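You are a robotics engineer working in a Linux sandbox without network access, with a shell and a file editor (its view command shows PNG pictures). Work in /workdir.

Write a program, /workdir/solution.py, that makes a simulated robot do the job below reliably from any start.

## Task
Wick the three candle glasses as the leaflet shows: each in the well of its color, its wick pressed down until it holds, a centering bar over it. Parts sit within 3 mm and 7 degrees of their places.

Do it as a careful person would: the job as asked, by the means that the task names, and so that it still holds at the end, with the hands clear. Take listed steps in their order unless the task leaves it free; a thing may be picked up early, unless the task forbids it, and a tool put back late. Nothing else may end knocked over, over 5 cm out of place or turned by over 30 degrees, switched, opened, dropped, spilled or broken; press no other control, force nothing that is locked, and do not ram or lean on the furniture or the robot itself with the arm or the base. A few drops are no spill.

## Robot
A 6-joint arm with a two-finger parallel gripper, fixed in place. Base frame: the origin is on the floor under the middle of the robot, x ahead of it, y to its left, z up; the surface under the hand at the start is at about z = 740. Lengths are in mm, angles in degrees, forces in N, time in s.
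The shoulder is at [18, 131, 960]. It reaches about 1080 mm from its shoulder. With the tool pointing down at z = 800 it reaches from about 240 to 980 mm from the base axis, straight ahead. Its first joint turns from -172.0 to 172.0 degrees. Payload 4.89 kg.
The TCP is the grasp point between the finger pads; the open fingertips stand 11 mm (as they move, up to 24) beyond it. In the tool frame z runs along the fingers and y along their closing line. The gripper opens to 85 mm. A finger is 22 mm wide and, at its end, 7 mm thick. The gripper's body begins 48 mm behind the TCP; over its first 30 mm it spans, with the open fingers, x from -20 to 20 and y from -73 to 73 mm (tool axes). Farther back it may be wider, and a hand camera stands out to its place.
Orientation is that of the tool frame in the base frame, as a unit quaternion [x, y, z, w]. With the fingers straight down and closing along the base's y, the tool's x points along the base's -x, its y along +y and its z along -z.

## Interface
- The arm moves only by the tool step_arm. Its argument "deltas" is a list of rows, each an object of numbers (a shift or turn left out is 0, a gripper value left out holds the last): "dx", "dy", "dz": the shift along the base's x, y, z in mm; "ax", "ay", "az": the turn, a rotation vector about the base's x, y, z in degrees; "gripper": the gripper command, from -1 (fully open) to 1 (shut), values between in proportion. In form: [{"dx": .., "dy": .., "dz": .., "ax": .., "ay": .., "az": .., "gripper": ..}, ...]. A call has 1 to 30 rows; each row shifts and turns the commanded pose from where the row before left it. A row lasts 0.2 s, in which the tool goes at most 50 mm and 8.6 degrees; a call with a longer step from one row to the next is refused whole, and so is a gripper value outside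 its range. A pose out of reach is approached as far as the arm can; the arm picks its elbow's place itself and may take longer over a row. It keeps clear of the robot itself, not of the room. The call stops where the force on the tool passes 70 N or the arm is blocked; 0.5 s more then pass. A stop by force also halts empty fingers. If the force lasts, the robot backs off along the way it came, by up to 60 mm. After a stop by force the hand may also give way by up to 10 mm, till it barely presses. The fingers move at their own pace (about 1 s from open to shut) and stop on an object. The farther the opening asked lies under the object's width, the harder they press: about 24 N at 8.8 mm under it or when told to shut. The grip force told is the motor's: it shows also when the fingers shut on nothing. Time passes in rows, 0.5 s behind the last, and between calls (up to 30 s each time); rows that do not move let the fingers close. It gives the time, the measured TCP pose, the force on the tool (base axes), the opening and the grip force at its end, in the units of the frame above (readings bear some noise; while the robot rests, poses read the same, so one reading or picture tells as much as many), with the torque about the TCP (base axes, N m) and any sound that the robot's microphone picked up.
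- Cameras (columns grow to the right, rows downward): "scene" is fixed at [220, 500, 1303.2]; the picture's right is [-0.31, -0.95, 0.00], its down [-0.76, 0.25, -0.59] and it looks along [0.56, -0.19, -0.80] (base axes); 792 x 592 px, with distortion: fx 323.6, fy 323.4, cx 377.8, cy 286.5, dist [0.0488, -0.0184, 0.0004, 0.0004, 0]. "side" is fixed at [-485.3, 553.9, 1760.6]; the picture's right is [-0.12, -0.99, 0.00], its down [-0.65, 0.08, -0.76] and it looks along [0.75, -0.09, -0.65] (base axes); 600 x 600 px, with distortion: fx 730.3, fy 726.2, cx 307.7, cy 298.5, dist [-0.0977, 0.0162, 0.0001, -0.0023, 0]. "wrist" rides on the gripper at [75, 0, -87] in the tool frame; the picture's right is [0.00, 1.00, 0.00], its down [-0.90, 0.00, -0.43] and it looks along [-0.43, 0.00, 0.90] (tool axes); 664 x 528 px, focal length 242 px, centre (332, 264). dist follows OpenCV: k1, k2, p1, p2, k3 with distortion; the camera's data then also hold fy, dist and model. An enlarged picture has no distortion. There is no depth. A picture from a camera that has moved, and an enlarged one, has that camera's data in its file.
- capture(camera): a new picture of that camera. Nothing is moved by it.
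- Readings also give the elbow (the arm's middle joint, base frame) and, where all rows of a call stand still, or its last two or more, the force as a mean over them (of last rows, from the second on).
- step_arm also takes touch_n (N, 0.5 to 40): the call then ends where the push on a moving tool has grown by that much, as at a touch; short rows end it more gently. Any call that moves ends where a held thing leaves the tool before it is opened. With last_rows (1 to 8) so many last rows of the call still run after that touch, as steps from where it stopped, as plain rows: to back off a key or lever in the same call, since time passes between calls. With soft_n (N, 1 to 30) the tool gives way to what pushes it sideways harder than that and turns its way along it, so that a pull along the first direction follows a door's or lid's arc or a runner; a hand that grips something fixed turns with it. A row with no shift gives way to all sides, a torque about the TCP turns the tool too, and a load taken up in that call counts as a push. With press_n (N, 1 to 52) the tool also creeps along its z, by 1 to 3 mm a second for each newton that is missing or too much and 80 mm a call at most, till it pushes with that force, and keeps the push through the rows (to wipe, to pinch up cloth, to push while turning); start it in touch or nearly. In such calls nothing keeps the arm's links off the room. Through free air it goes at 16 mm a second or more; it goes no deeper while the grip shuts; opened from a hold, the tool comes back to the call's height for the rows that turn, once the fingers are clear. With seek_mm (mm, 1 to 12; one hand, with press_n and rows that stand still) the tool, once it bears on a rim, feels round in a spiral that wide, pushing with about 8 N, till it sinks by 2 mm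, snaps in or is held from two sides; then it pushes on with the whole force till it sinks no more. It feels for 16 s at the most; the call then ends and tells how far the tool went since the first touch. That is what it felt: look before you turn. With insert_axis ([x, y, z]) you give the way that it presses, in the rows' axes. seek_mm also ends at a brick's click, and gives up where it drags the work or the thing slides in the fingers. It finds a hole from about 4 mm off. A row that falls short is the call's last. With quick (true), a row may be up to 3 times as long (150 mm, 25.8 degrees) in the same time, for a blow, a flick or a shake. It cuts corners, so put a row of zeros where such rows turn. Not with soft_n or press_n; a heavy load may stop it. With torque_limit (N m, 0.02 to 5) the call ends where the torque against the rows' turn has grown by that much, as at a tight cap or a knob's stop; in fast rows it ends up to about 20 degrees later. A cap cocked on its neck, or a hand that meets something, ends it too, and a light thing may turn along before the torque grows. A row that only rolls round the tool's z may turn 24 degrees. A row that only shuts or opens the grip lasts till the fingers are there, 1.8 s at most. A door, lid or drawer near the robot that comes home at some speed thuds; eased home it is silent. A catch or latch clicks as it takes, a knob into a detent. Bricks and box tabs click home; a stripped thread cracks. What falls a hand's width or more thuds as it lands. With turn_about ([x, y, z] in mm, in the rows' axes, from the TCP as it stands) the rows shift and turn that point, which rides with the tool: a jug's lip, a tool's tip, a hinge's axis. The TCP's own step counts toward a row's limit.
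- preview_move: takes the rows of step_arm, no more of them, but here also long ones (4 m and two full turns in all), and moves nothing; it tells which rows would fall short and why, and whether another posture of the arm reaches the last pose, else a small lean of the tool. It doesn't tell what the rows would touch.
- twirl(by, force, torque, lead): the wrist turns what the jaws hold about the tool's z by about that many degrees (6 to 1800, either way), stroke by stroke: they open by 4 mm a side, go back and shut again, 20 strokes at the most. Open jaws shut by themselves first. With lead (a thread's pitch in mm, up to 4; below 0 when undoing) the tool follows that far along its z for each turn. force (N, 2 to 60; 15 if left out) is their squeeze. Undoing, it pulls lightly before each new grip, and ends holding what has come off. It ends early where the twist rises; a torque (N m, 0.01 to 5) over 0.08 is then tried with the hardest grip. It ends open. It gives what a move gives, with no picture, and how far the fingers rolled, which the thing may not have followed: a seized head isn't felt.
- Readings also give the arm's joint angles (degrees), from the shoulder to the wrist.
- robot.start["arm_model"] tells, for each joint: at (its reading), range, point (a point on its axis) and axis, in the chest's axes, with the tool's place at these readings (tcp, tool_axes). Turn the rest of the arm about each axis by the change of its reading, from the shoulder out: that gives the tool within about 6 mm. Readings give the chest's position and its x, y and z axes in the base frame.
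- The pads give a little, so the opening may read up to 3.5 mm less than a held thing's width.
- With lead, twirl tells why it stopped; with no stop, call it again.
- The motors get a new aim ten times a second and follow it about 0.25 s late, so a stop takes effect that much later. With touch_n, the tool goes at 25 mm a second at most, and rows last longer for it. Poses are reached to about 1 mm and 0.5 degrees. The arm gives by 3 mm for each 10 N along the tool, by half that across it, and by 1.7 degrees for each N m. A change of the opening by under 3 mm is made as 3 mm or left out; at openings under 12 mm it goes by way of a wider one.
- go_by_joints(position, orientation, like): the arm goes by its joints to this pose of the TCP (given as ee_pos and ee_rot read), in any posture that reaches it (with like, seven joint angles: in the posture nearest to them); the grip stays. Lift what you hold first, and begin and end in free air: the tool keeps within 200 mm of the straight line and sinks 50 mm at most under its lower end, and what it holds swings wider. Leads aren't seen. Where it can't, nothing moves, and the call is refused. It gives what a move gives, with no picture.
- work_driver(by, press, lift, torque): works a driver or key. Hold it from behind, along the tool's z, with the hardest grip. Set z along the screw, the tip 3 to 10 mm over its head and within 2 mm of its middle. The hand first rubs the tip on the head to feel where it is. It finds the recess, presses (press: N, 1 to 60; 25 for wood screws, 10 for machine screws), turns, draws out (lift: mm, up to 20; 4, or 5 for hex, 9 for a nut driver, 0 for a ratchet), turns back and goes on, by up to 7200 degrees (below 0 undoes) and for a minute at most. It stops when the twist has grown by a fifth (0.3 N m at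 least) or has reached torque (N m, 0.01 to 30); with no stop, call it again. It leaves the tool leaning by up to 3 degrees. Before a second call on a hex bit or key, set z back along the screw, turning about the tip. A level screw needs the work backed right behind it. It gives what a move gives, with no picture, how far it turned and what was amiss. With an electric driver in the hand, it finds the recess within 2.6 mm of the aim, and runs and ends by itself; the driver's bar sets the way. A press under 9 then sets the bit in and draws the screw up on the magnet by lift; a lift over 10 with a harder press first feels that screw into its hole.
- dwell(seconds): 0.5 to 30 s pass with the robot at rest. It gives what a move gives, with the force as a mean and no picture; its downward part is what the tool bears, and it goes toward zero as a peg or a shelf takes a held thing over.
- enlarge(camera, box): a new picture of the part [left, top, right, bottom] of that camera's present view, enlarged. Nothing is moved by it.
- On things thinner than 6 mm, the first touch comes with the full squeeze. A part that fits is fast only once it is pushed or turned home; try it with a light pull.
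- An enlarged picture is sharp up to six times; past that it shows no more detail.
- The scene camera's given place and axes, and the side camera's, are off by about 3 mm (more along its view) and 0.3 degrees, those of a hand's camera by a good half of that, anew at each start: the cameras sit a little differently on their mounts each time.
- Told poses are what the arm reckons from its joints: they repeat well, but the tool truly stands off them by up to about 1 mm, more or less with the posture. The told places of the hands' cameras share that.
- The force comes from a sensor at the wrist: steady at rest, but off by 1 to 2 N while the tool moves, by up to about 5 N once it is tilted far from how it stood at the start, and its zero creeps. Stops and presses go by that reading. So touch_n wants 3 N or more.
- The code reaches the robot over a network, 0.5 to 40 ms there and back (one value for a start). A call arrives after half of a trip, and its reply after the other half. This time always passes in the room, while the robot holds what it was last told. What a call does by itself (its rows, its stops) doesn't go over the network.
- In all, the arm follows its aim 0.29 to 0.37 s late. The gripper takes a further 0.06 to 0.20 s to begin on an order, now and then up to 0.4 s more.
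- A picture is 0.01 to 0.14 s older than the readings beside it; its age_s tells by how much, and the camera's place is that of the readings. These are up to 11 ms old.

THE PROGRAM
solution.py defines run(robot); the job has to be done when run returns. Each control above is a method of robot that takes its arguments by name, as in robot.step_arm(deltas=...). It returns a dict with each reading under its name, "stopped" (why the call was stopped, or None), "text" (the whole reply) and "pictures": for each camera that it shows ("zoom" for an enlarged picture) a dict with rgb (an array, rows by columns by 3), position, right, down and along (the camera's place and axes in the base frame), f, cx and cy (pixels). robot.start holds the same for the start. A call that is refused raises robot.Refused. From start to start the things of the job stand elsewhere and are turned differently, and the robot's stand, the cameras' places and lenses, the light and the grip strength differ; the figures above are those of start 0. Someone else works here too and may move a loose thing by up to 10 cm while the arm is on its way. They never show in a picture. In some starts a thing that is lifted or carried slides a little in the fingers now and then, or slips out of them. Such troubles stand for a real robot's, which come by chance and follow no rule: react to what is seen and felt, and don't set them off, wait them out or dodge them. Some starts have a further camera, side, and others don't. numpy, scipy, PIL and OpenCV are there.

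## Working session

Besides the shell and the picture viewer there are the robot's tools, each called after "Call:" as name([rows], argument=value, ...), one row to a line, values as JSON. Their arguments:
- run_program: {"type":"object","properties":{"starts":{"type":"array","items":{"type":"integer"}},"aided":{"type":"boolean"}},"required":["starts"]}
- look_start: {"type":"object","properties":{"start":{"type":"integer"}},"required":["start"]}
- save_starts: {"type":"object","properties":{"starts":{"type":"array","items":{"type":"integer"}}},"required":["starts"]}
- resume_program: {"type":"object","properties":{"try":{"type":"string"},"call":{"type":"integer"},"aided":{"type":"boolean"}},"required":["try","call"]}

Start 0 reads:
time_s: 0.0
ee_pos: [463.4, 271.5, 1065.0]
ee_rot: [0.0, 1.0, 0.0, 0.0]
ft_force: [0.0, 0.0, 0.0]
torque: [0.0, 0.0, 0.0]
gripper_width: 85.2
grip_force: 0.1
joint angles: [17.9, -2.2, 0.0, 103.7, 101.4, 90.0, 17.9]
elbow: [42.0, 1.9, 1385.2]
chest position: [0.1, -0.1, 960.1]
chest axes: [[1.0, 0.0, 0.0], [0.0, 1.0, 0.0], [0.0, 0.0, 1.0]]
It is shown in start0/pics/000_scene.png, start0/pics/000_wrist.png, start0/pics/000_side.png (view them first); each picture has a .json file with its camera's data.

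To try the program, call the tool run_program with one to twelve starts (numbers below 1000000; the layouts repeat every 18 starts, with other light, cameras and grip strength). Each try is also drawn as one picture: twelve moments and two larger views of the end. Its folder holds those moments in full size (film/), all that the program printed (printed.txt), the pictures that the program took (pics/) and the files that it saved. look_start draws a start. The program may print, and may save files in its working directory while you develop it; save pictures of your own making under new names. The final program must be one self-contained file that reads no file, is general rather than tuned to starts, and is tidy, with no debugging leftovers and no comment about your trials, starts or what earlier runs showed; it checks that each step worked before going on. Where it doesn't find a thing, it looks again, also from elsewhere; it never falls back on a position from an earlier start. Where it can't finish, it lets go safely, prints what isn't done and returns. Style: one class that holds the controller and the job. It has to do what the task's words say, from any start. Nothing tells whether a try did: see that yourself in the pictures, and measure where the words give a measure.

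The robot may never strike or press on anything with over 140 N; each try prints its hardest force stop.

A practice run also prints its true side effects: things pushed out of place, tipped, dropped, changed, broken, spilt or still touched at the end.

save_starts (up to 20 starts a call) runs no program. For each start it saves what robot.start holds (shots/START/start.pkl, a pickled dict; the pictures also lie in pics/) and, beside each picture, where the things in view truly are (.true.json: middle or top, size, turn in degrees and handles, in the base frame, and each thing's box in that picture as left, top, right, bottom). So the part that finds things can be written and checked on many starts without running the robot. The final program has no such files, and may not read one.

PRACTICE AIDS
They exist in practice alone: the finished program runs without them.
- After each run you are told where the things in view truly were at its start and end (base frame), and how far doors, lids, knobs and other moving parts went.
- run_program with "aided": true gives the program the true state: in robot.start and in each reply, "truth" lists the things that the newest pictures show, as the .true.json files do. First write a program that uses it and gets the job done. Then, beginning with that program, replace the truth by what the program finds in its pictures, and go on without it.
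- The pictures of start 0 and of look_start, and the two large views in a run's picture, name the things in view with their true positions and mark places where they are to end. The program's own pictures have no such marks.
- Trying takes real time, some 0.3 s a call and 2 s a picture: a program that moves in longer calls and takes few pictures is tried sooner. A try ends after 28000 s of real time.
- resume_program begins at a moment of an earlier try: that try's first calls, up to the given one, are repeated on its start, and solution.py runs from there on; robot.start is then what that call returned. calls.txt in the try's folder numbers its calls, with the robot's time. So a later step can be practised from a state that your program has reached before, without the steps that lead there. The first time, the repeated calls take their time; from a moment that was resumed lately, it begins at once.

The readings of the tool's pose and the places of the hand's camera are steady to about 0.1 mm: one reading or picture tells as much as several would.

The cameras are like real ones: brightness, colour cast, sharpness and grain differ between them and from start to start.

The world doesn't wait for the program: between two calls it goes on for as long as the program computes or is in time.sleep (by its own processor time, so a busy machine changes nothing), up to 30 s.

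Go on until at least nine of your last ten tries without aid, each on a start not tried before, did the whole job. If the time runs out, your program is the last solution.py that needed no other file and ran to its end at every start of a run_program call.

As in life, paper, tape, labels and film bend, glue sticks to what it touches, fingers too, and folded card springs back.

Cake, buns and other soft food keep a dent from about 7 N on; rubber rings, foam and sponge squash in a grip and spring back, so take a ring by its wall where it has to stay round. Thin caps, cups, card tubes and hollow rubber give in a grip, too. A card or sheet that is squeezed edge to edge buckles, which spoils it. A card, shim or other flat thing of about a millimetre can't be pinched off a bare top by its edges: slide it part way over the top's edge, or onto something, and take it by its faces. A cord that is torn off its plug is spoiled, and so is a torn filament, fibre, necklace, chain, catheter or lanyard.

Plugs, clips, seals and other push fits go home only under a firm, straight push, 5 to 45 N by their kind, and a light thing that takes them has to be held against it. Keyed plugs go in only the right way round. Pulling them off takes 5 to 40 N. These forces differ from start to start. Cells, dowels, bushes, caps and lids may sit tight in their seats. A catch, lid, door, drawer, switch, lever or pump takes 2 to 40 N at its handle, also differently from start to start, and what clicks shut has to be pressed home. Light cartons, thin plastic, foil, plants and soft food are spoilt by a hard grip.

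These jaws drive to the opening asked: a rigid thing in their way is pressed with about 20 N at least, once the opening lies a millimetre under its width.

```bash
cd /workdir; ls -laR . | head -50; cat start0/pics/*.json; nproc; python3 -c "import cv2, scipy, numpy; print(cv2.__version__, scipy.__version__, numpy.__version__)"
```

```text
.:
total 16
drwxr-xr-x  4 agent agent 4096 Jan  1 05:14 .
drwxr-xr-x 22 root  root  4096 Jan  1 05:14 ..
drwxr-xr-x  2 agent agent 4096 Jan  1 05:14 pics
drwxr-xr-x  3 agent agent 4096 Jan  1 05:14 start0

./pics:
total 8
drwxr-xr-x 2 agent agent 4096 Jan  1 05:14 .
drwxr-xr-x 4 agent agent 4096 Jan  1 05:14 ..

./start0:
total 12
drwxr-xr-x 3 agent agent 4096 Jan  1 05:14 .
drwxr-xr-x 4 agent agent 4096 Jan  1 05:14 ..
drwxr-xr-x 2 agent agent 4096 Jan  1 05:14 pics

./start0/pics:
total 1660
drwxr-xr-x 2 agent agent   4096 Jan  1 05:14 .
drwxr-xr-x 3 agent agent   4096 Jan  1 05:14 ..
-rw-r--r-- 1 agent agent    275 Jan  1  1970 000_scene.json
-rw-r--r-- 1 agent agent 722883 Jan  1  1970 000_scene.png
-rw-r--r-- 1 agent agent    276 Jan  1  1970 000_side.json
-rw-r--r-- 1 agent agent 502153 Jan  1  1970 000_side.png
-rw-r--r-- 1 agent agent    194 Jan  1  1970 000_wrist.json
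-rw-r--r-- 1 agent agent 447982 Jan  1  1970 000_wrist.png
{"position": [220.0, 500.0, 1303.2], "right": [-0.3149, -0.9491, 0.0], "down": [-0.7633, 0.2532, -0.5944], "along": [0.5641, -0.1872, -0.8042], "f": 323.6, "cx": 377.8, "cy": 286.5, "fy": 323.4, "dist": [0.0488, -0.0184, 0.0004, 0.0004, 0], "model": "radial", "age_s": 0.099}{"position": [-485.3, 553.9, 1760.6], "right": [-0.1196, -0.9928, 0.0], "down": [-0.6457, 0.0778, -0.7596], "along": [0.7542, -0.0908, -0.6504], "f": 730.3, "cx": 307.7, "cy": 298.5, "fy": 726.2, "dist": [-0.0977, 0.0162, 0.0001, -0.0023, 0], "model": "radial", "age_s": 0.07}{"position": [388.1, 270.9, 1151.4], "right": [0.0007, 1.0, 0.0003], "down": [0.9023, -0.0008, 0.4313], "along": [0.4313, -0.0001, -0.9023], "f": 242.2, "cx": 332.0, "cy": 264.0, "age_s": 0.031}2
4.12.0 1.16.1 2.3.5
```

View /workdir/start0/pics/000_scene.png

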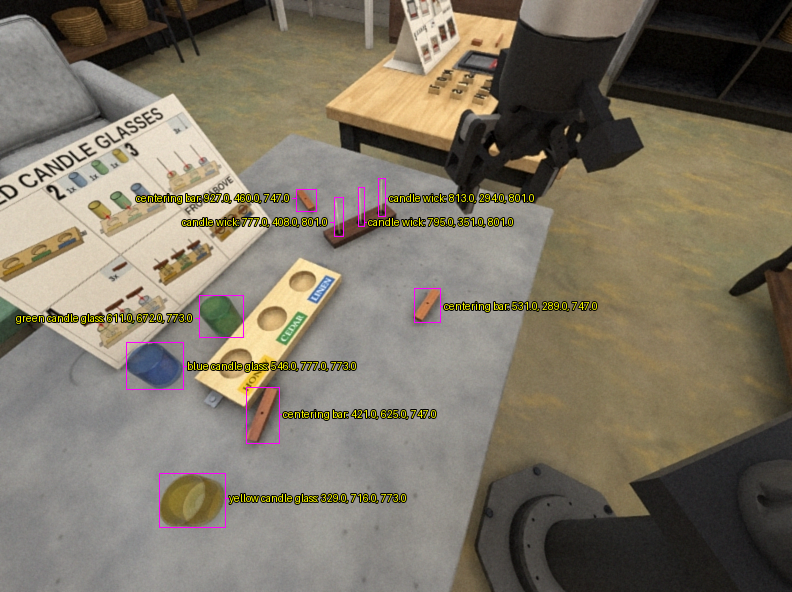

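View /workdir/start0/pics/000_wrist.png

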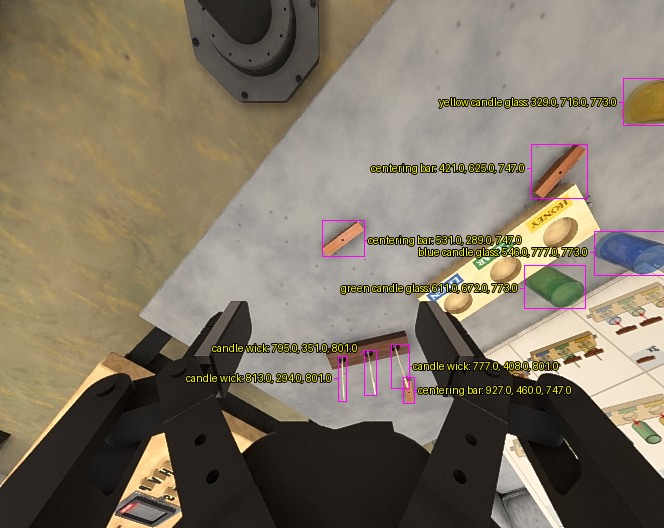

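View /workdir/start0/pics/000_side.png

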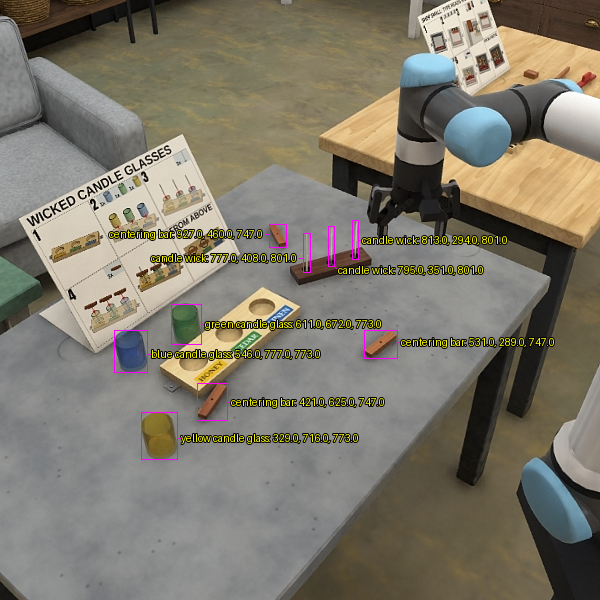

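Call:
save_starts(starts=[0,1,2,3,4,5,6,7,8,9,10,11,12,13,14,15,16,17])

```text
shots/0: start.pkl, pics/000_scene.true.json, pics/000_wrist.true.json, pics/000_side.true.json
shots/1: start.pkl, pics/000_scene.true.json, pics/000_wrist.true.json, pics/000_side.true.json
shots/2: start.pkl, pics/000_scene.true.json, pics/000_wrist.true.json, pics/000_side.true.json
shots/3: start.pkl, pics/000_scene.true.json, pics/000_wrist.true.json, pics/000_side.true.json
shots/4: start.pkl, pics/000_scene.true.json, pics/000_wrist.true.json, pics/000_side.true.json
shots/5: start.pkl, pics/000_scene.true.json, pics/000_wrist.true.json, pics/000_side.true.json
shots/6: start.pkl, pics/000_scene.true.json, pics/000_wrist.true.json, pics/000_side.true.json
shots/7: start.pkl, pics/000_scene.true.json, pics/000_wrist.true.json, pics/000_side.true.json
shots/8: start.pkl, pics/000_scene.true.json, pics/000_wrist.true.json, pics/000_side.true.json
shots/9: start.pkl, pics/000_scene.true.json, pics/000_wrist.true.json, pics/000_side.true.json
shots/10: start.pkl, pics/000_scene.true.json, pics/000_wrist.true.json, pics/000_side.true.json
shots/11: start.pkl, pics/000_scene.true.json, pics/000_wrist.true.json, pics/000_side.true.json
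shots/12: start.pkl, pics/000_scene.true.json, pics/000_wrist.true.json, pics/000_side.true.json
shots/13: start.pkl, pics/000_scene.true.json, pics/000_wrist.true.json, pics/000_side.true.json
shots/14: start.pkl, pics/000_scene.true.json, pics/000_wrist.true.json, pics/000_side.true.json
shots/15: start.pkl, pics/000_scene.true.json, pics/000_wrist.true.json, pics/000_side.true.json
shots/16: start.pkl, pics/000_scene.true.json, pics/000_wrist.true.json, pics/000_side.true.json
shots/17: start.pkl, pics/000_scene.true.json, pics/000_wrist.true.json, pics/000_side.true.json
```

```bash
cd /workdir; ls shots/0 shots/0/pics; cat shots/0/pics/000_scene.true.json; python3 -c "
import pickle
d=pickle.load(open('shots/0/start.pkl','rb'))
for k,v in d.items():
    if k=='pictures':
        for c,p in v.items(): print(c,{a:(b if a!='rgb' else b.shape) for a,b in p.items()})
    else: print(k,v)
"
```

```text
shots/0:
pics
start.pkl

shots/0/pics:
000_scene.json
000_scene.png
000_scene.true.json
000_side.json
000_side.png
000_side.true.json
000_wrist.json
000_wrist.png
000_wrist.true.json
{"time_s": 0.0, "things": [{"name": "yellow candle glass", "centre": [329.0, 716.0, 773.0], "size": [54.0, 54.0, 66.0], "yaw": 140.0, "tilt": 0, "foot_top_z": [740.0, 806.0], "box": [159, 473, 225, 527]}, {"name": "green candle glass", "centre": [611.0, 672.0, 773.0], "size": [54.0, 54.0, 66.0], "yaw": -148.0, "tilt": 0, "foot_top_z": [740.0, 806.0], "box": [199, 295, 243, 337]}, {"name": "blue candle glass", "centre": [546.0, 777.0, 773.0], "size": [54.0, 54.0, 66.0], "yaw": -178.0, "tilt": 0, "foot_top_z": [740.0, 806.0], "box": [126, 342, 183, 389]}, {"name": "centering bar", "centre": [421.0, 625.0, 747.0], "size": [80.0, 18.0, 14.0], "yaw": -30.0, "tilt": 0, "foot_top_z": [740.0, 754.0],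 "box": [246, 387, 279, 443]}, {"name": "centering bar", "centre": [531.0, 289.0, 747.0], "size": [80.0, 18.0, 14.0], "yaw": -51.0, "tilt": 0, "foot_top_z": [740.0, 754.0], "box": [414, 288, 440, 322]}, {"name": "centering bar", "centre": [927.0, 460.0, 747.0], "size": [80.0, 18.0, 14.0], "yaw": -167.0, "tilt": 0, "foot_top_z": [740.0, 754.0], "box": [296, 189, 316, 211]}, {"name": "candle wick", "centre": [777.0, 408.0, 801.0], "size": [20.0, 20.0, 111.0], "yaw": -73.0, "tilt": 0, "foot_top_z": [746.0, 857.0], "box": [334, 197, 343, 236]}, {"name": "candle wick", "centre": [795.0, 351.0, 801.0], "size": [20.0, 20.0, 111.0], "yaw": -73.0, "tilt": 0, "foot_top_z": [746.0, 857.0], "box": [358, 187, 364, 226]}, {"name": "candle wick", "centre": [813.0, 294.0, 801.0], "size": [20.0, 20.0, 111.0], "yaw": -73.0, "tilt": 0, "foot_top_z": [746.0, 857.0], "box": [378, 178, 385, 216]}]}stopped None
text time_s: 0.0
ee_pos: [463.4, 271.5, 1065.0]
ee_rot: [0.0, 1.0, 0.0, 0.0]
ft_force: [0.0, 0.0, 0.0]
torque: [0.0, 0.0, 0.0]
gripper_width: 85.2
grip_force: 0.1
joint angles: [17.9, -2.2, 0.0, 103.7, 101.4, 90.0, 17.9]
elbow: [42.0, 1.9, 1385.2]
chest position: [0.1, -0.1, 960.1]
chest axes: [[1.0, 0.0, 0.0], [0.0, 1.0, 0.0], [0.0, 0.0, 1.0]]
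time_s 0.0
ee_pos [463.4, 271.5, 1065.0]
ee_rot [0.0, 1.0, 0.0, 0.0]
ft_force [0.0, 0.0, 0.0]
torque [0.0, 0.0, 0.0]
gripper_width 85.2
grip_force 0.1
joint angles [17.9, -2.2, 0.0, 103.7, 101.4, 90.0, 17.9]
elbow [42.0, 1.9, 1385.2]
chest position [0.1, -0.1, 960.1]
chest axes [[1.0, 0.0, 0.0], [0.0, 1.0, 0.0], [0.0, 0.0, 1.0]]
scene {'position': array([ 220. ,  500. , 1303.2]), 'right': array([-0.3149, -0.9491,  0.    ]), 'down': array([-0.7633,  0.2532, -0.5944]), 'along': array([ 0.5641, -0.1872, -0.8042]), 'f': 323.6, 'cx': 377.8, 'cy': 286.5, 'fy': 323.4, 'dist': array([ 0.0488, -0.0184,  0.0004,  0.0004,  0.    ]), 'model': 'radial', 'age_s': 0.099, 'rgb': (592, 792, 3)}
wrist {'position': array([ 388.1,  270.9, 1151.4]), 'right': array([7.e-04, 1.e+00, 3.e-04]), 'down': array([ 9.023e-01, -8.000e-04,  4.313e-01]), 'along': array([ 4.313e-01, -1.000e-04, -9.023e-01]), 'f': 242.2, 'cx': 332.0, 'cy': 264.0, 'age_s': 0.031, 'rgb': (528, 664, 3)}
side {'position': array([-485.3,  553.9, 1760.6]), 'right': array([-0.1196, -0.9928,  0.    ]), 'down': array([-0.6457,  0.0778, -0.7596]), 'along': array([ 0.7542, -0.0908, -0.6504]), 'f': 730.3, 'cx': 307.7, 'cy': 298.5, 'fy': 726.2, 'dist': array([-0.0977,  0.0162,  0.0001, -0.0023,  0.    ]), 'model': 'radial', 'age_s': 0.07, 'rgb': (600, 600, 3)}
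arm_model {'at': [17.94, -2.25, 0.0, 103.68, 101.4, 90.01, 17.91], 'range': [[-170.0, 170.0], [-95.0, 112.0], [0.0, 0.0], [2.0, 164.0], [-66.0, 273.0], [-170.0, 170.0], [-175.0, 175.0]], 'point': [[60.0, 0.0, 0.0], [17.5, 131.3, 0.0], [17.5, 131.3, 0.0], [42.0, 1.5, 424.7], [407.5, 119.9, 346.9], [368.4, 240.7, 346.9], [463.5, 271.5, 246.9]], 'axis': [[0.0, 0.0, 1.0], [-0.308, 0.9514, 0.0], [0.0, 0.0, 0.0], [-0.308, 0.9514, 0.0], [0.308, -0.9514, 0.0], [-0.9514, -0.308, 0.0006], [-0.0005, -0.0004, -1.0]], 'slides': [False, False, False, False, False, False, False], 'tcp': [463.4, 271.4, 104.8], 'tool_axes': [[-1.0, -0.0005, 0.0005], [-0.0005, 1.0, -0.0004], [-0.0005, -0.0004, -1.0]]}
```

```bash
cd /workdir; cat > summ.py <<'E'
import pickle,json,glob,numpy as np,cv2
for s in range(18):
    d=pickle.load(open(f'shots/{s}/start.pkl','rb'))
    print('---',s,d['ee_pos'],d['ee_rot'],d['joint angles'],d['gripper_width'],list(d['pictures']))
    for c,p in d['pictures'].items(): print('   ',c,p['position'],p['along'],p['f'],p['rgb'].shape)
    T={}
    for f in glob.glob(f'shots/{s}/pics/*.true.json'):
        for t in json.load(open(f))['things']:
            T[(t['name'],tuple(t['centre']))]=t
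    for k in sorted(T): t=T[k]; print('      ',t['name'],t['centre'],t['size'],t['yaw'],t['foot_top_z'], round(np.hypot(*t['centre'][:2])))
E
python3 summ.py | head -290
python3 - <<'E'
import cv2,numpy as np
for name,ids in (('a',range(0,6)),('b',range(6,12)),('c',range(12,18))):
    ims=[cv2.resize(cv2.imread(f'/workdir/shots/{s}/pics/000_scene.png'),(660,494)) for s in ids]
    cv2.imwrite(f'/workdir/m_{name}.png',np.vstack([np.hstack(ims[:3]),np.hstack(ims[3:])]))
E
```

```text
--- 0 [463.4, 271.5, 1065.0] [0.0, 1.0, 0.0, 0.0] [17.9, -2.2, 0.0, 103.7, 101.4, 90.0, 17.9] 85.2 ['scene', 'wrist', 'side']
    scene [ 220.   500.  1303.2] [ 0.5641 -0.1872 -0.8042] 323.6 (592, 792, 3)
    wrist [ 388.1  270.9 1151.4] [ 4.313e-01 -1.000e-04 -9.023e-01] 242.2 (528, 664, 3)
    side [-485.3  553.9 1760.6] [ 0.7542 -0.0908 -0.6504] 730.3 (600, 600, 3)
       blue candle glass [546.0, 777.0, 773.0] [54.0, 54.0, 66.0] -178.0 [740.0, 806.0] 950
       candle wick [777.0, 408.0, 801.0] [20.0, 20.0, 111.0] -73.0 [746.0, 857.0] 878
       candle wick [795.0, 351.0, 801.0] [20.0, 20.0, 111.0] -73.0 [746.0, 857.0] 869
       candle wick [813.0, 294.0, 801.0] [20.0, 20.0, 111.0] -73.0 [746.0, 857.0] 865
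       centering bar [421.0, 625.0, 747.0] [80.0, 18.0, 14.0] -30.0 [740.0, 754.0] 754
       centering bar [531.0, 289.0, 747.0] [80.0, 18.0, 14.0] -51.0 [740.0, 754.0] 605
       centering bar [927.0, 460.0, 747.0] [80.0, 18.0, 14.0] -167.0 [740.0, 754.0] 1035
       green candle glass [611.0, 672.0, 773.0] [54.0, 54.0, 66.0] -148.0 [740.0, 806.0] 908
       yellow candle glass [329.0, 716.0, 773.0] [54.0, 54.0, 66.0] 140.0 [740.0, 806.0] 788
--- 1 [555.3, 184.2, 1068.4] [0.0, 1.0, 0.0, 0.0] [5.7, 3.5, 0.0, 97.3, 100.9, 90.0, 5.7] 85.1 ['scene', 'wrist', 'side']
    scene [ 220.   650.  1463.2] [ 0.1949 -0.244  -0.95  ] 293.6 (592, 792, 3)
    wrist [ 480.4  183.4 1155. ] [ 0.4306 -0.     -0.9026] 242.2 (528, 664, 3)
    side [-213.1  574.7 1428.1] [ 0.8055 -0.0589 -0.5897] 555.3 (600, 600, 3)
       blue candle glass [581.0, 634.0, 773.0] [54.0, 54.0, 66.0] 145.0 [740.0, 806.0] 860
       candle wick [775.0, 382.0, 801.0] [20.0, 20.0, 111.0] -45.0 [746.0, 857.0] 864
       candle wick [817.0, 340.0, 801.0] [20.0, 20.0, 111.0] -45.0 [746.0, 857.0] 885
       candle wick [860.0, 298.0, 801.0] [20.0, 20.0, 111.0] -45.0 [746.0, 857.0] 910
       centering bar [453.0, 479.0, 747.0] [80.0, 18.0, 14.0] 109.0 [740.0, 754.0] 659
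       centering bar [604.0, 287.0, 747.0] [80.0, 18.0, 14.0] 135.0 [740.0, 754.0] 669
       centering bar [726.0, 513.0, 747.0] [80.0, 18.0, 14.0] 150.0 [740.0, 754.0] 889
       green candle glass [401.0, 848.0, 773.0] [54.0, 54.0, 66.0] -152.0 [740.0, 806.0] 938
       wick stand [817.0, 340.0, 749.0] [180.0, 50.0, 18.0] -45.0 [740.0, 758.0] 885
       yellow candle glass [337.0, 737.0, 773.0] [54.0, 54.0, 66.0] -48.0 [740.0, 806.0] 810
--- 2 [317.7, 315.6, 1049.7] [-0.001, 1.0, -0.001, 0.0] [31.6, -13.4, 0.0, 115.4, 102.0, 90.1, 31.5] 85.3 ['scene', 'wrist', 'side']
    scene [  50.   650.  1303.3] [ 0.6112 -0.3324 -0.7183] 389.2 (592, 792, 3)
    wrist [ 243.2  316.2 1136.3] [ 0.4316 -0.0019 -0.9021] 242.2 (528, 664, 3)
    side [ 642.1 -341.9 1424.4] [-0.0583  0.787  -0.6142] 599.8 (600, 600, 3)
       blue candle glass [363.0, 726.0, 773.0] [54.0, 54.0, 66.0] 92.0 [740.0, 806.0] 812
       candle wick [794.0, 394.0, 801.0] [20.0, 20.0, 111.0] -42.0 [746.0, 857.0] 886
       candle wick [839.0, 354.0, 801.0] [20.0, 20.0, 111.0] -42.0 [746.0, 857.0] 911
       candle wick [883.0, 314.0, 801.0] [20.0, 20.0, 111.0] -42.0 [746.0, 857.0] 937
       centering bar [637.0, 389.0, 747.0] [80.0, 18.0, 14.0] -33.0 [740.0, 754.0] 746
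       centering bar [796.0, 150.0, 747.0] [80.0, 18.0, 14.0] -119.0 [740.0, 754.0] 810
       centering bar [910.0, 525.0, 747.0] [80.0, 18.0, 14.0] 35.0 [740.0, 754.0] 1051
       green candle glass [418.0, 626.0, 773.0] [54.0, 54.0, 66.0] -93.0 [740.0, 806.0] 753
       yellow candle glass [666.0, 612.0, 773.0] [54.0, 54.0, 66.0] 122.0 [740.0, 806.0] 904
--- 3 [546.0, 126.2, 1032.8] [0.0, 1.0, 0.0, 0.0] [-0.9, 1.0, 0.0, 105.3, 106.3, 90.0, -0.9] 85.0 ['scene', 'wrist', 'side']
    scene [ 220.   650.  1463.3] [ 0.6574 -0.1045 -0.7463] 293.6 (592, 792, 3)
    wrist [ 471.2  125.9 1119.4] [ 4.298e-01  7.000e-04 -9.029e-01] 242.2 (528, 664, 3)
    side [-243.9  577.2 1432.1] [ 0.7158 -0.2879 -0.6362] 506.6 (600, 600, 3)
       blue candle glass [262.0, 613.0, 773.0] [54.0, 54.0, 66.0] -3.0 [740.0, 806.0] 667
       candle wick [639.0, 267.0, 801.0] [20.0, 20.0, 111.0] -32.0 [746.0, 857.0] 693
       candle wick [690.0, 236.0, 801.0] [20.0, 20.0, 111.0] -32.0 [746.0, 857.0] 729
       candle wick [742.0, 204.0, 801.0] [20.0, 20.0, 111.0] -32.0 [746.0, 857.0] 770
       centering bar [403.0, 203.0, 747.0] [80.0, 18.0, 14.0] 29.0 [740.0, 754.0] 451
       centering bar [475.0, 328.0, 747.0] [80.0, 18.0, 14.0] 16.0 [740.0, 754.0] 577
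       centering bar [633.0, 153.0, 747.0] [80.0, 18.0, 14.0] 141.0 [740.0, 754.0] 651
       green candle glass [371.0, 448.0, 773.0] [54.0, 54.0, 66.0] 134.0 [740.0, 806.0] 582
       wick stand [690.0, 236.0, 749.0] [180.0, 50.0, 18.0] -32.0 [740.0, 758.0] 729
       yellow candle glass [402.0, 639.0, 773.0] [54.0, 54.0, 66.0] 138.0 [740.0, 806.0] 755
--- 4 [449.1, 265.2, 1032.5] [-0.001, 1.0, 0.0, 0.0] [17.7, -3.4, 0.0, 109.6, 106.2, 90.0, 17.7] 85.3 ['scene', 'wrist', 'side']
    scene [ 400.   500.  1463.2] [-0.1805 -0.1569 -0.971 ] 325.2 (592, 792, 3)
    wrist [ 374.5  264.9 1119.4] [ 0.4293  0.001  -0.9031] 242.2 (528, 664, 3)
    side [-312.8  730.3 1538.4] [ 0.6483 -0.31   -0.6955] 525.7 (600, 600, 3)
       blue candle glass [169.0, 653.0, 773.0] [54.0, 54.0, 66.0] 171.0 [740.0, 806.0] 675
       candle wick [527.0, 381.0, 801.0] [20.0, 20.0, 111.0] -56.0 [746.0, 857.0] 650
       candle wick [561.0, 331.0, 801.0] [20.0, 20.0, 111.0] -56.0 [746.0, 857.0] 651
       candle wick [595.0, 281.0, 801.0] [20.0, 20.0, 111.0] -56.0 [746.0, 857.0] 658
       centering bar [242.0, 363.0, 747.0] [80.0, 18.0, 14.0] 118.0 [740.0, 754.0] 436
       centering bar [320.0, 419.0, 747.0] [80.0, 18.0, 14.0] -154.0 [740.0, 754.0] 527
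       centering bar [737.0, 505.0, 747.0] [80.0, 18.0, 14.0] 112.0 [740.0, 754.0] 893
       green candle glass [342.0, 718.0, 773.0] [54.0, 54.0, 66.0] 130.0 [740.0, 806.0] 795
       wick stand [561.0, 331.0, 749.0] [180.0, 50.0, 18.0] -56.0 [740.0, 758.0] 651
       yellow candle glass [417.0, 653.0, 773.0] [54.0, 54.0, 66.0] -169.0 [740.0, 806.0] 775
--- 5 [644.0, -31.8, 1062.8] [0.0, 1.0, 0.0, 0.0] [-16.4, 11.4, 0.0, 89.2, 100.6, 90.0, -16.4] 85.1 ['scene', 'wrist', 'side']
    scene [ 220.   500.  1463.3] [ 0.3756 -0.3549 -0.8561] 318.3 (592, 792, 3)
    wrist [ 569.3  -31.8 1149.4] [ 4.305e-01 -3.000e-04 -9.027e-01] 242.2 (528, 664, 3)
    side [-166.9  643.9 1442.2] [ 0.7466 -0.2562 -0.614 ] 527.0 (600, 600, 3)
       blue candle glass [349.0, 604.0, 773.0] [54.0, 54.0, 66.0] 98.0 [740.0, 806.0] 698
       candle wick [765.0, 396.0, 801.0] [20.0, 20.0, 111.0] -35.0 [746.0, 857.0] 861
       candle wick [814.0, 361.0, 801.0] [20.0, 20.0, 111.0] -35.0 [746.0, 857.0] 890
       candle wick [863.0, 326.0, 801.0] [20.0, 20.0, 111.0] -35.0 [746.0, 857.0] 923
       centering bar [423.0, 421.0, 747.0] [80.0, 18.0, 14.0] 43.0 [740.0, 754.0] 597
       centering bar [545.0, 283.0, 747.0] [80.0, 18.0, 14.0] -48.0 [740.0, 754.0] 614
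       centering bar [701.0, 252.0, 747.0] [80.0, 18.0, 14.0] 81.0 [740.0, 754.0] 745
       green candle glass [394.0, 733.0, 773.0] [54.0, 54.0, 66.0] -101.0 [740.0, 806.0] 832
       yellow candle glass [578.0, 656.0, 773.0] [54.0, 54.0, 66.0] -130.0 [740.0, 806.0] 874
--- 6 [216.5, 507.7, 1013.4] [-0.001, 1.0, 0.001, 0.001] [58.3, 5.8, 0.0, 103.1, 109.1, 90.0, 58.2] 85.2 ['scene', 'wrist', 'side']
    scene [ 400.  -650.  1463.2] [-0.2699  0.7052 -0.6556] 340.8 (592, 792, 3)
    wrist [ 141.   507.3 1100.1] [ 0.4329  0.0018 -0.9015] 242.2 (528, 664, 3)
    side [ 561.1 -281.4 1369.8] [-0.0274  0.852  -0.5229] 590.5 (600, 600, 3)
       blue candle glass [383.0, 732.0, 773.0] [54.0, 54.0, 66.0] -77.0 [740.0, 806.0] 826
       candle wick [672.0, 512.0, 801.0] [20.0, 20.0, 111.0] -66.0 [746.0, 857.0] 845
       candle wick [697.0, 457.0, 801.0] [20.0, 20.0, 111.0] -66.0 [746.0, 857.0] 833
       candle wick [721.0, 402.0, 801.0] [20.0, 20.0, 111.0] -66.0 [746.0, 857.0] 825
       centering bar [358.0, 538.0, 747.0] [80.0, 18.0, 14.0] 112.0 [740.0, 754.0] 646
       centering bar [384.0, 352.0, 747.0] [80.0, 18.0, 14.0] -13.0 [740.0, 754.0] 521
       centering bar [786.0, 313.0, 747.0] [80.0, 18.0, 14.0] -20.0 [740.0, 754.0] 846
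       green candle glass [521.0, 641.0, 773.0] [54.0, 54.0, 66.0] -135.0 [740.0, 806.0] 826
       yellow candle glass [298.0, 900.0, 773.0] [54.0, 54.0, 66.0] 18.0 [740.0, 806.0] 948
--- 7 [553.4, -17.3, 1068.6] [0.0, 1.0, 0.0, 0.0] [-17.8, -1.3, 0.0, 102.2, 100.9, 90.0, -17.8] 85.1 ['scene', 'wrist', 'side']
    scene [  50.   650.  1303.3] [ 0.6599 -0.2321 -0.7146] 322.2 (592, 792, 3)
    wrist [ 478.   -17.8 1155.1] [ 4.289e-01 -1.000e-04 -9.034e-01] 242.2 (528, 664, 3)
    side [-233.1  624.4 1599.4] [ 0.7095 -0.1261 -0.6934] 455.9 (600, 600, 3)
       blue candle glass [321.0, 638.0, 773.0] [54.0, 54.0, 66.0] 53.0 [740.0, 806.0] 714
       candle wick [788.0, 463.0, 801.0] [20.0, 20.0, 111.0] -41.0 [746.0, 857.0] 914
       candle wick [833.0, 424.0, 801.0] [20.0, 20.0, 111.0] -41.0 [746.0, 857.0] 935
       candle wick [878.0, 385.0, 801.0] [20.0, 20.0, 111.0] -41.0 [746.0, 857.0] 959
       centering bar [402.0, 428.0, 747.0] [80.0, 18.0, 14.0] 67.0 [740.0, 754.0] 587
       centering bar [531.0, 398.0, 747.0] [80.0, 18.0, 14.0] 143.0 [740.0, 754.0] 664
       centering bar [805.0, 324.0, 747.0] [80.0, 18.0, 14.0] 46.0 [740.0, 754.0] 868
       green candle glass [364.0, 544.0, 773.0] [54.0, 54.0, 66.0] -99.0 [740.0, 806.0] 655
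       yellow candle glass [311.0, 892.0, 773.0] [54.0, 54.0, 66.0] -140.0 [740.0, 806.0] 945
--- 8 [287.3, 481.5, 1061.8] [0.0, 1.0, 0.0, 0.0] [50.1, 4.3, 0.0, 97.5, 101.8, 90.0, 50.2] 85.0 ['scene', 'wrist', 'side']
    scene [ 400.   650.  1303.2] [-0.1573 -0.4146 -0.8963] 310.7 (592, 792, 3)
    wrist [ 212.   481.8 1148.7] [ 4.307e-01 -6.000e-04 -9.025e-01] 242.2 (528, 664, 3)
    side [ 839.7 -456.8 1394.8] [-0.2982  0.8116 -0.5024] 458.2 (600, 600, 3)
       blue candle glass [315.0, 339.0, 773.0] [54.0, 54.0, 66.0] -84.0 [740.0, 806.0] 463
       candle wick [734.0, 278.0, 801.0] [20.0, 20.0, 111.0] -31.0 [746.0, 857.0] 785
       candle wick [786.0, 247.0, 801.0] [20.0, 20.0, 111.0] -31.0 [746.0, 857.0] 824
       candle wick [837.0, 216.0, 801.0] [20.0, 20.0, 111.0] -31.0 [746.0, 857.0] 864
       centering bar [505.0, 382.0, 747.0] [80.0, 18.0, 14.0] 18.0 [740.0, 754.0] 633
       centering bar [688.0, 346.0, 747.0] [80.0, 18.0, 14.0] -167.0 [740.0, 754.0] 770
       centering bar [954.0, 351.0, 747.0] [80.0, 18.0, 14.0] -157.0 [740.0, 754.0] 1017
       green candle glass [411.0, 659.0, 773.0] [54.0, 54.0, 66.0] 51.0 [740.0, 806.0] 777
       yellow candle glass [405.0, 483.0, 773.0] [54.0, 54.0, 66.0] -23.0 [740.0, 806.0] 630
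--- 9 [498.9, 232.3, 1078.9] [0.0, 1.0, 0.0, 0.001] [12.2, -1.2, 0.0, 100.6, 99.5, 90.0, 12.2] 85.2 ['scene', 'wrist', 'side']
    scene [ 220.   650.  1463.3] [ 0.496  -0.0623 -0.8661] 320.0 (592, 792, 3)
    wrist [ 424.2  231.9 1165.4] [ 0.431   0.0013 -0.9023] 242.2 (528, 664, 3)
    side [ -76.   623.4 1666.3] [ 0.5796 -0.2121 -0.7868] 504.5 (600, 600, 3)
       blue candle glass [482.0, 419.0, 773.0] [54.0, 54.0, 66.0] 13.0 [740.0, 806.0] 639
       candle wick [681.0, 273.0, 801.0] [20.0, 20.0, 111.0] -52.0 [746.0, 857.0] 734
       candle wick [718.0, 226.0, 801.0] [20.0, 20.0, 111.0] -52.0 [746.0, 857.0] 753
       candle wick [755.0, 179.0, 801.0] [20.0, 20.0, 111.0] -52.0 [746.0, 857.0] 776
       centering bar [729.0, 432.0, 747.0] [80.0, 18.0, 14.0] 118.0 [740.0, 754.0] 847
       centering bar [876.0, 142.0, 747.0] [80.0, 18.0, 14.0] 138.0 [740.0, 754.0] 887
       centering bar [966.0, 158.0, 747.0] [80.0, 18.0, 14.0] 58.0 [740.0, 754.0] 979
       green candle glass [291.0, 632.0, 773.0] [54.0, 54.0, 66.0] 41.0 [740.0, 806.0] 696
       wick stand [718.0, 226.0, 749.0] [180.0, 50.0, 18.0] -52.0 [740.0, 758.0] 753
       yellow candle glass [258.0, 716.0, 773.0] [54.0, 54.0, 66.0] -114.0 [740.0, 806.0] 761
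--- 10 [428.6, 311.7, 1063.1] [-0.001, 1.0, 0.0, 0.0] [24.1, -2.8, 0.0, 104.5, 101.7, 90.0, 24.0] 85.2 ['scene', 'wrist', 'side']
    scene [  50.   500.  1463.2] [ 0.5499  0.0359 -0.8345] 385.4 (592, 792, 3)
    wrist [ 353.   311.6 1149.7] [ 0.4289  0.0012 -0.9034] 242.2 (528, 664, 3)
    side [ 644.3 -129.5 1368. ] [-0.1594  0.7919 -0.5894] 580.8 (600, 600, 3)
       blue candle glass [321.0, 806.0, 773.0] [54.0, 54.0, 66.0] -110.0 [740.0, 806.0] 868
       candle wick [714.0, 465.0, 801.0] [20.0, 20.0, 111.0] -55.0 [746.0, 857.0] 852
       candle wick [748.0, 416.0, 801.0] [20.0, 20.0, 111.0] -55.0 [746.0, 857.0] 856
       candle wick [783.0, 367.0, 801.0] [20.0, 20.0, 111.0] -55.0 [746.0, 857.0] 865
       centering bar [489.0, 535.0, 747.0] [80.0, 18.0, 14.0] 31.0 [740.0, 754.0] 725
       centering bar [566.0, 439.0, 747.0] [80.0, 18.0, 14.0] -114.0 [740.0, 754.0] 716
       centering bar [652.0, 351.0, 747.0] [80.0, 18.0, 14.0] -35.0 [740.0, 754.0] 740
       green candle glass [372.0, 506.0, 773.0] [54.0, 54.0, 66.0] -164.0 [740.0, 806.0] 628
       yellow candle glass [516.0, 832.0, 773.0] [54.0, 54.0, 66.0] 137.0 [740.0, 806.0] 979
--- 11 [406.0, 229.9, 1080.0] [0.001, 1.0, 0.0, 0.0] [14.7, -13.0, 0.0, 110.7, 97.7, 90.0, 14.8] 85.0 ['scene', 'wrist', 'side']
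    scene [  50.   500.  1463.2] [ 0.575  -0.1343 -0.807 ] 321.6 (592, 792, 3)
    wrist [ 330.9  228.9 1166.6] [ 4.311e-01 -8.000e-04 -9.023e-01] 242.2 (528, 664, 3)
    side [-242.7  691.5 1622.3] [ 0.6367 -0.1406 -0.7582] 592.6 (600, 600, 3)
       blue candle glass [292.0, 786.0, 773.0] [54.0, 54.0, 66.0] 119.0 [740.0, 806.0] 838
       candle wick [681.0, 550.0, 801.0] [20.0, 20.0, 111.0] -45.0 [746.0, 857.0] 875
       candle wick [723.0, 507.0, 801.0] [20.0, 20.0, 111.0] -45.0 [746.0, 857.0] 883
       candle wick [765.0, 465.0, 801.0] [20.0, 20.0, 111.0] -45.0 [746.0, 857.0] 895
       centering bar [302.0, 510.0, 747.0] [80.0, 18.0, 14.0] -151.0 [740.0, 754.0] 593
       centering bar [494.0, 454.0, 747.0] [80.0, 18.0, 14.0] 48.0 [740.0, 754.0] 671
       centering bar [670.0, 382.0, 747.0] [80.0, 18.0, 14.0] -125.0 [740.0, 754.0] 771
       green candle glass [211.0, 918.0, 773.0] [54.0, 54.0, 66.0] 88.0 [740.0, 806.0] 942
       yellow candle glass [503.0, 698.0, 773.0] [54.0, 54.0, 66.0] -12.0 [740.0, 806.0] 860
--- 12 [196.7, 409.6, 1013.1] [0.0, 1.0, -0.001, 0.0] [53.5, -8.2, 0.0, 116.9, 108.6, 90.0, 53.5] 85.1 ['scene', 'wrist', 'side']
    scene [ 400.  -650.  1463.2] [-0.0357  0.9433 -0.33  ] 345.6 (592, 792, 3)
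    wrist [ 122.1  409.7 1099.8] [ 0.4296 -0.0011 -0.903 ] 242.2 (528, 664, 3)
    side [ 600.  -418.2 1387.2] [-0.1239  0.8254 -0.5507] 589.5 (600, 600, 3)
       blue candle glass [427.0, 322.0, 773.0] [54.0, 54.0, 66.0] 78.0 [740.0, 806.0] 535
       candle wick [716.0, 225.0, 801.0] [20.0, 20.0, 111.0] -65.0 [746.0, 857.0] 751
       candle wick [741.0, 171.0, 801.0] [20.0, 20.0, 111.0] -65.0 [746.0, 857.0] 760
       candle wick [766.0, 116.0, 801.0] [20.0, 20.0, 111.0] -65.0 [746.0, 857.0] 775
       centering bar [514.0, 201.0, 747.0] [80.0, 18.0, 14.0] -127.0 [740.0, 754.0] 552
       centering bar [643.0, 441.0, 747.0] [80.0, 18.0, 14.0] -130.0 [740.0, 754.0] 780
       centering bar [723.0, 364.0, 747.0] [80.0, 18.0, 14.0] -150.0 [740.0, 754.0] 809
       green candle glass [298.0, 458.0, 773.0] [54.0, 54.0, 66.0] 157.0 [740.0, 806.0] 546
       yellow candle glass [419.0, 690.0, 773.0] [54.0, 54.0, 66.0] -63.0 [740.0, 806.0] 807
--- 13 [332.9, 435.6, 1007.7] [-0.001, 1.0, 0.0, 0.0] [42.8, 3.8, 0.0, 106.2, 110.0, 90.0, 42.7] 85.2 ['scene', 'wrist', 'side']
    scene [  50.  -500.  1463.2] [ 0.4399  0.669  -0.599 ] 339.4 (592, 792, 3)
    wrist [ 257.5  435.1 1094.5] [ 4.302e-01 -5.000e-04 -9.027e-01] 242.2 (528, 664, 3)
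    side [ 611.6 -280.  1566.5] [-0.1205  0.6425 -0.7568] 516.4 (600, 600, 3)
       blue candle glass [406.0, 602.0, 773.0] [54.0, 54.0, 66.0] 171.0 [740.0, 806.0] 726
       candle wick [748.0, 211.0, 801.0] [20.0, 20.0, 111.0] -30.0 [746.0, 857.0] 777
       candle wick [799.0, 181.0, 801.0] [20.0, 20.0, 111.0] -30.0 [746.0, 857.0] 819
       candle wick [851.0, 151.0, 801.0] [20.0, 20.0, 111.0] -30.0 [746.0, 857.0] 864
       centering bar [474.0, 243.0, 747.0] [80.0, 18.0, 14.0] -63.0 [740.0, 754.0] 533
       centering bar [622.0, 78.0, 747.0] [80.0, 18.0, 14.0] 40.0 [740.0, 754.0] 627
       centering bar [718.0, 369.0, 747.0] [80.0, 18.0, 14.0] -24.0 [740.0, 754.0] 807
       green candle glass [224.0, 557.0, 773.0] [54.0, 54.0, 66.0] -165.0 [740.0, 806.0] 600
       yellow candle glass [363.0, 363.0, 773.0] [54.0, 54.0, 66.0] 145.0 [740.0, 806.0] 513
--- 14 [465.8, 210.9, 1071.3] [0.0, 1.0, 0.001, 0.0] [10.4, -6.6, 0.0, 106.7, 100.2, 89.9, 10.4] 85.2 ['scene', 'wrist', 'side']
    scene [  50.   650.  1303.2] [ 0.6618 -0.4141 -0.625 ] 386.0 (592, 792, 3)
    wrist [ 390.3  210.7 1158.1] [ 4.291e-01  2.000e-04 -9.032e-01] 242.2 (528, 664, 3)
    side [  14.9  708.2 1606.4] [ 0.5077 -0.3321 -0.7949] 507.9 (600, 600, 3)
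       blue candle glass [425.0, 718.0, 773.0] [54.0, 54.0, 66.0] -98.0 [740.0, 806.0] 834
       candle wick [735.0, 455.0, 801.0] [20.0, 20.0, 111.0] -62.0 [746.0, 857.0] 864
       candle wick [763.0, 402.0, 801.0] [20.0, 20.0, 111.0] -62.0 [746.0, 857.0] 862
       candle wick [791.0, 348.0, 801.0] [20.0, 20.0, 111.0] -62.0 [746.0, 857.0] 864
       centering bar [524.0, 401.0, 747.0] [80.0, 18.0, 14.0] 138.0 [740.0, 754.0] 660
       centering bar [597.0, 331.0, 747.0] [80.0, 18.0, 14.0] 120.0 [740.0, 754.0] 683
       centering bar [613.0, 120.0, 747.0] [80.0, 18.0, 14.0] -36.0 [740.0, 754.0] 625
       green candle glass [515.0, 616.0, 773.0] [54.0, 54.0, 66.0] 174.0 [740.0, 806.0] 803
       yellow candle glass [265.0, 511.0, 773.0] [54.0, 54.0, 66.0] -169.0 [740.0, 806.0] 576
--- 15 [541.8, 85.1, 1052.8] [0.0, 1.0, 0.0, 0.0] [-5.9, -1.4, 0.0, 104.7, 103.3, 90.0, -5.8] 85.1 ['scene', 'wrist', 'side']
    scene [ 220.   650.  1303.3] [ 0.194 -0.63  -0.752] 314.3 (592, 792, 3)
    wrist [ 466.9   84.6 1139.4] [ 4.292e-01  2.000e-04 -9.032e-01] 242.2 (528, 664, 3)
    side [-422.   624.3 1645.9] [ 0.7373 -0.238  -0.6323] 714.4 (600, 600, 3)
       blue candle glass [457.0, 610.0, 773.0] [54.0, 54.0, 66.0] -81.0 [740.0, 806.0] 762
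       candle wick [734.0, 389.0, 801.0] [20.0, 20.0, 111.0] -54.0 [746.0, 857.0] 831
       candle wick [769.0, 340.0, 801.0] [20.0, 20.0, 111.0] -54.0 [746.0, 857.0] 841
       candle wick [804.0, 292.0, 801.0] [20.0, 20.0, 111.0] -54.0 [746.0, 857.0] 855
       centering bar [556.0, 184.0, 747.0] [80.0, 18.0, 14.0] -144.0 [740.0, 754.0] 586
       centering bar [722.0, -7.0, 747.0] [80.0, 18.0, 14.0] 47.0 [740.0, 754.0] 722
       centering bar [804.0, 159.0, 747.0] [80.0, 18.0, 14.0] -122.0 [740.0, 754.0] 820
       green candle glass [309.0, 580.0, 773.0] [54.0, 54.0, 66.0] 26.0 [740.0, 806.0] 657
       yellow candle glass [384.0, 359.0, 773.0] [54.0, 54.0, 66.0] -143.0 [740.0, 806.0] 526
--- 16 [446.3, 193.3, 1043.8] [0.0, 1.0, 0.0, 0.0] [8.5, -9.5, 0.0, 113.3, 103.8, 90.0, 8.5] 85.1 ['scene', 'wrist', 'side']
    scene [ 220.   650.  1463.2] [ 0.4407 -0.3231 -0.8375] 343.2 (592, 792, 3)
    wrist [ 370.9  192.9 1130.7] [ 0.4322 -0.     -0.9017] 242.2 (528, 664, 3)
    side [-246.8  415.4 1820.5] [ 0.6897  0.0464 -0.7226] 730.3 (600, 600, 3)
       blue candle glass [435.0, 730.0, 773.0] [54.0, 54.0, 66.0] 69.0 [740.0, 806.0] 850
       candle wick [814.0, 434.0, 801.0] [20.0, 20.0, 111.0] -54.0 [746.0, 857.0] 922
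       candle wick [849.0, 385.0, 801.0] [20.0, 20.0, 111.0] -54.0 [746.0, 857.0] 932
       candle wick [884.0, 337.0, 801.0] [20.0, 20.0, 111.0] -54.0 [746.0, 857.0] 946
       centering bar [607.0, 347.0, 747.0] [80.0, 18.0, 14.0] 69.0 [740.0, 754.0] 699
       centering bar [661.0, 450.0, 747.0] [80.0, 18.0, 14.0] -20.0 [740.0, 754.0] 800
       centering bar [741.0, 262.0, 747.0] [80.0, 18.0, 14.0] -147.0 [740.0, 754.0] 786
       green candle glass [566.0, 800.0, 773.0] [54.0, 54.0, 66.0] 105.0 [740.0, 806.0] 980
       yellow candle glass [474.0, 641.0, 773.0] [54.0, 54.0, 66.0] 34.0 [740.0, 806.0] 797
--- 17 [526.0, 194.2, 1020.8] [0.001, 1.0, 0.0, 0.0] [7.2, 1.9, 0.0, 106.2, 108.0, 90.0, 7.3] 85.1 ['scene', 'wrist', 'side']
    scene [ 220.   650.  1463.2] [ 0.2935 -0.3576 -0.8865] 371.5 (592, 792, 3)
    wrist [ 451.4  194.  1107.6] [ 0.4301 -0.0012 -0.9028] 242.2 (528, 664, 3)
    side [-292.2  590.5 1360. ] [ 0.833  -0.1701 -0.5265] 547.6 (600, 600, 3)
       blue candle glass [672.0, 500.0, 773.0] [54.0, 54.0, 66.0] -103.0 [740.0, 806.0] 838
       candle wick [761.0, 274.0, 801.0] [20.0, 20.0, 111.0] -29.0 [746.0, 857.0] 809
       candle wick [814.0, 245.0, 801.0] [20.0, 20.0, 111.0] -29.0 [746.0, 857.0] 850
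       candle wick [866.0, 216.0, 801.0] [20.0, 20.0, 111.0] -29.0 [746.0, 857.0] 893
       centering bar [405.0, 383.0, 747.0] [80.0, 18.0, 14.0] -126.0 [740.0, 754.0] 557
       centering bar [637.0, 262.0, 747.0] [80.0, 18.0, 14.0] 7.0 [740.0, 754.0] 689
       centering bar [753.0, 399.0, 747.0] [80.0, 18.0, 14.0] -42.0 [740.0, 754.0] 852
       green candle glass [300.0, 745.0, 773.0] [54.0, 54.0, 66.0] -149.0 [740.0, 806.0] 803
       wick stand [814.0, 245.0, 749.0] [180.0, 50.0, 18.0] -29.0 [740.0, 758.0] 850
       yellow candle glass [472.0, 748.0, 773.0] [54.0, 54.0, 66.0] 41.0 [740.0, 806.0] 884
```

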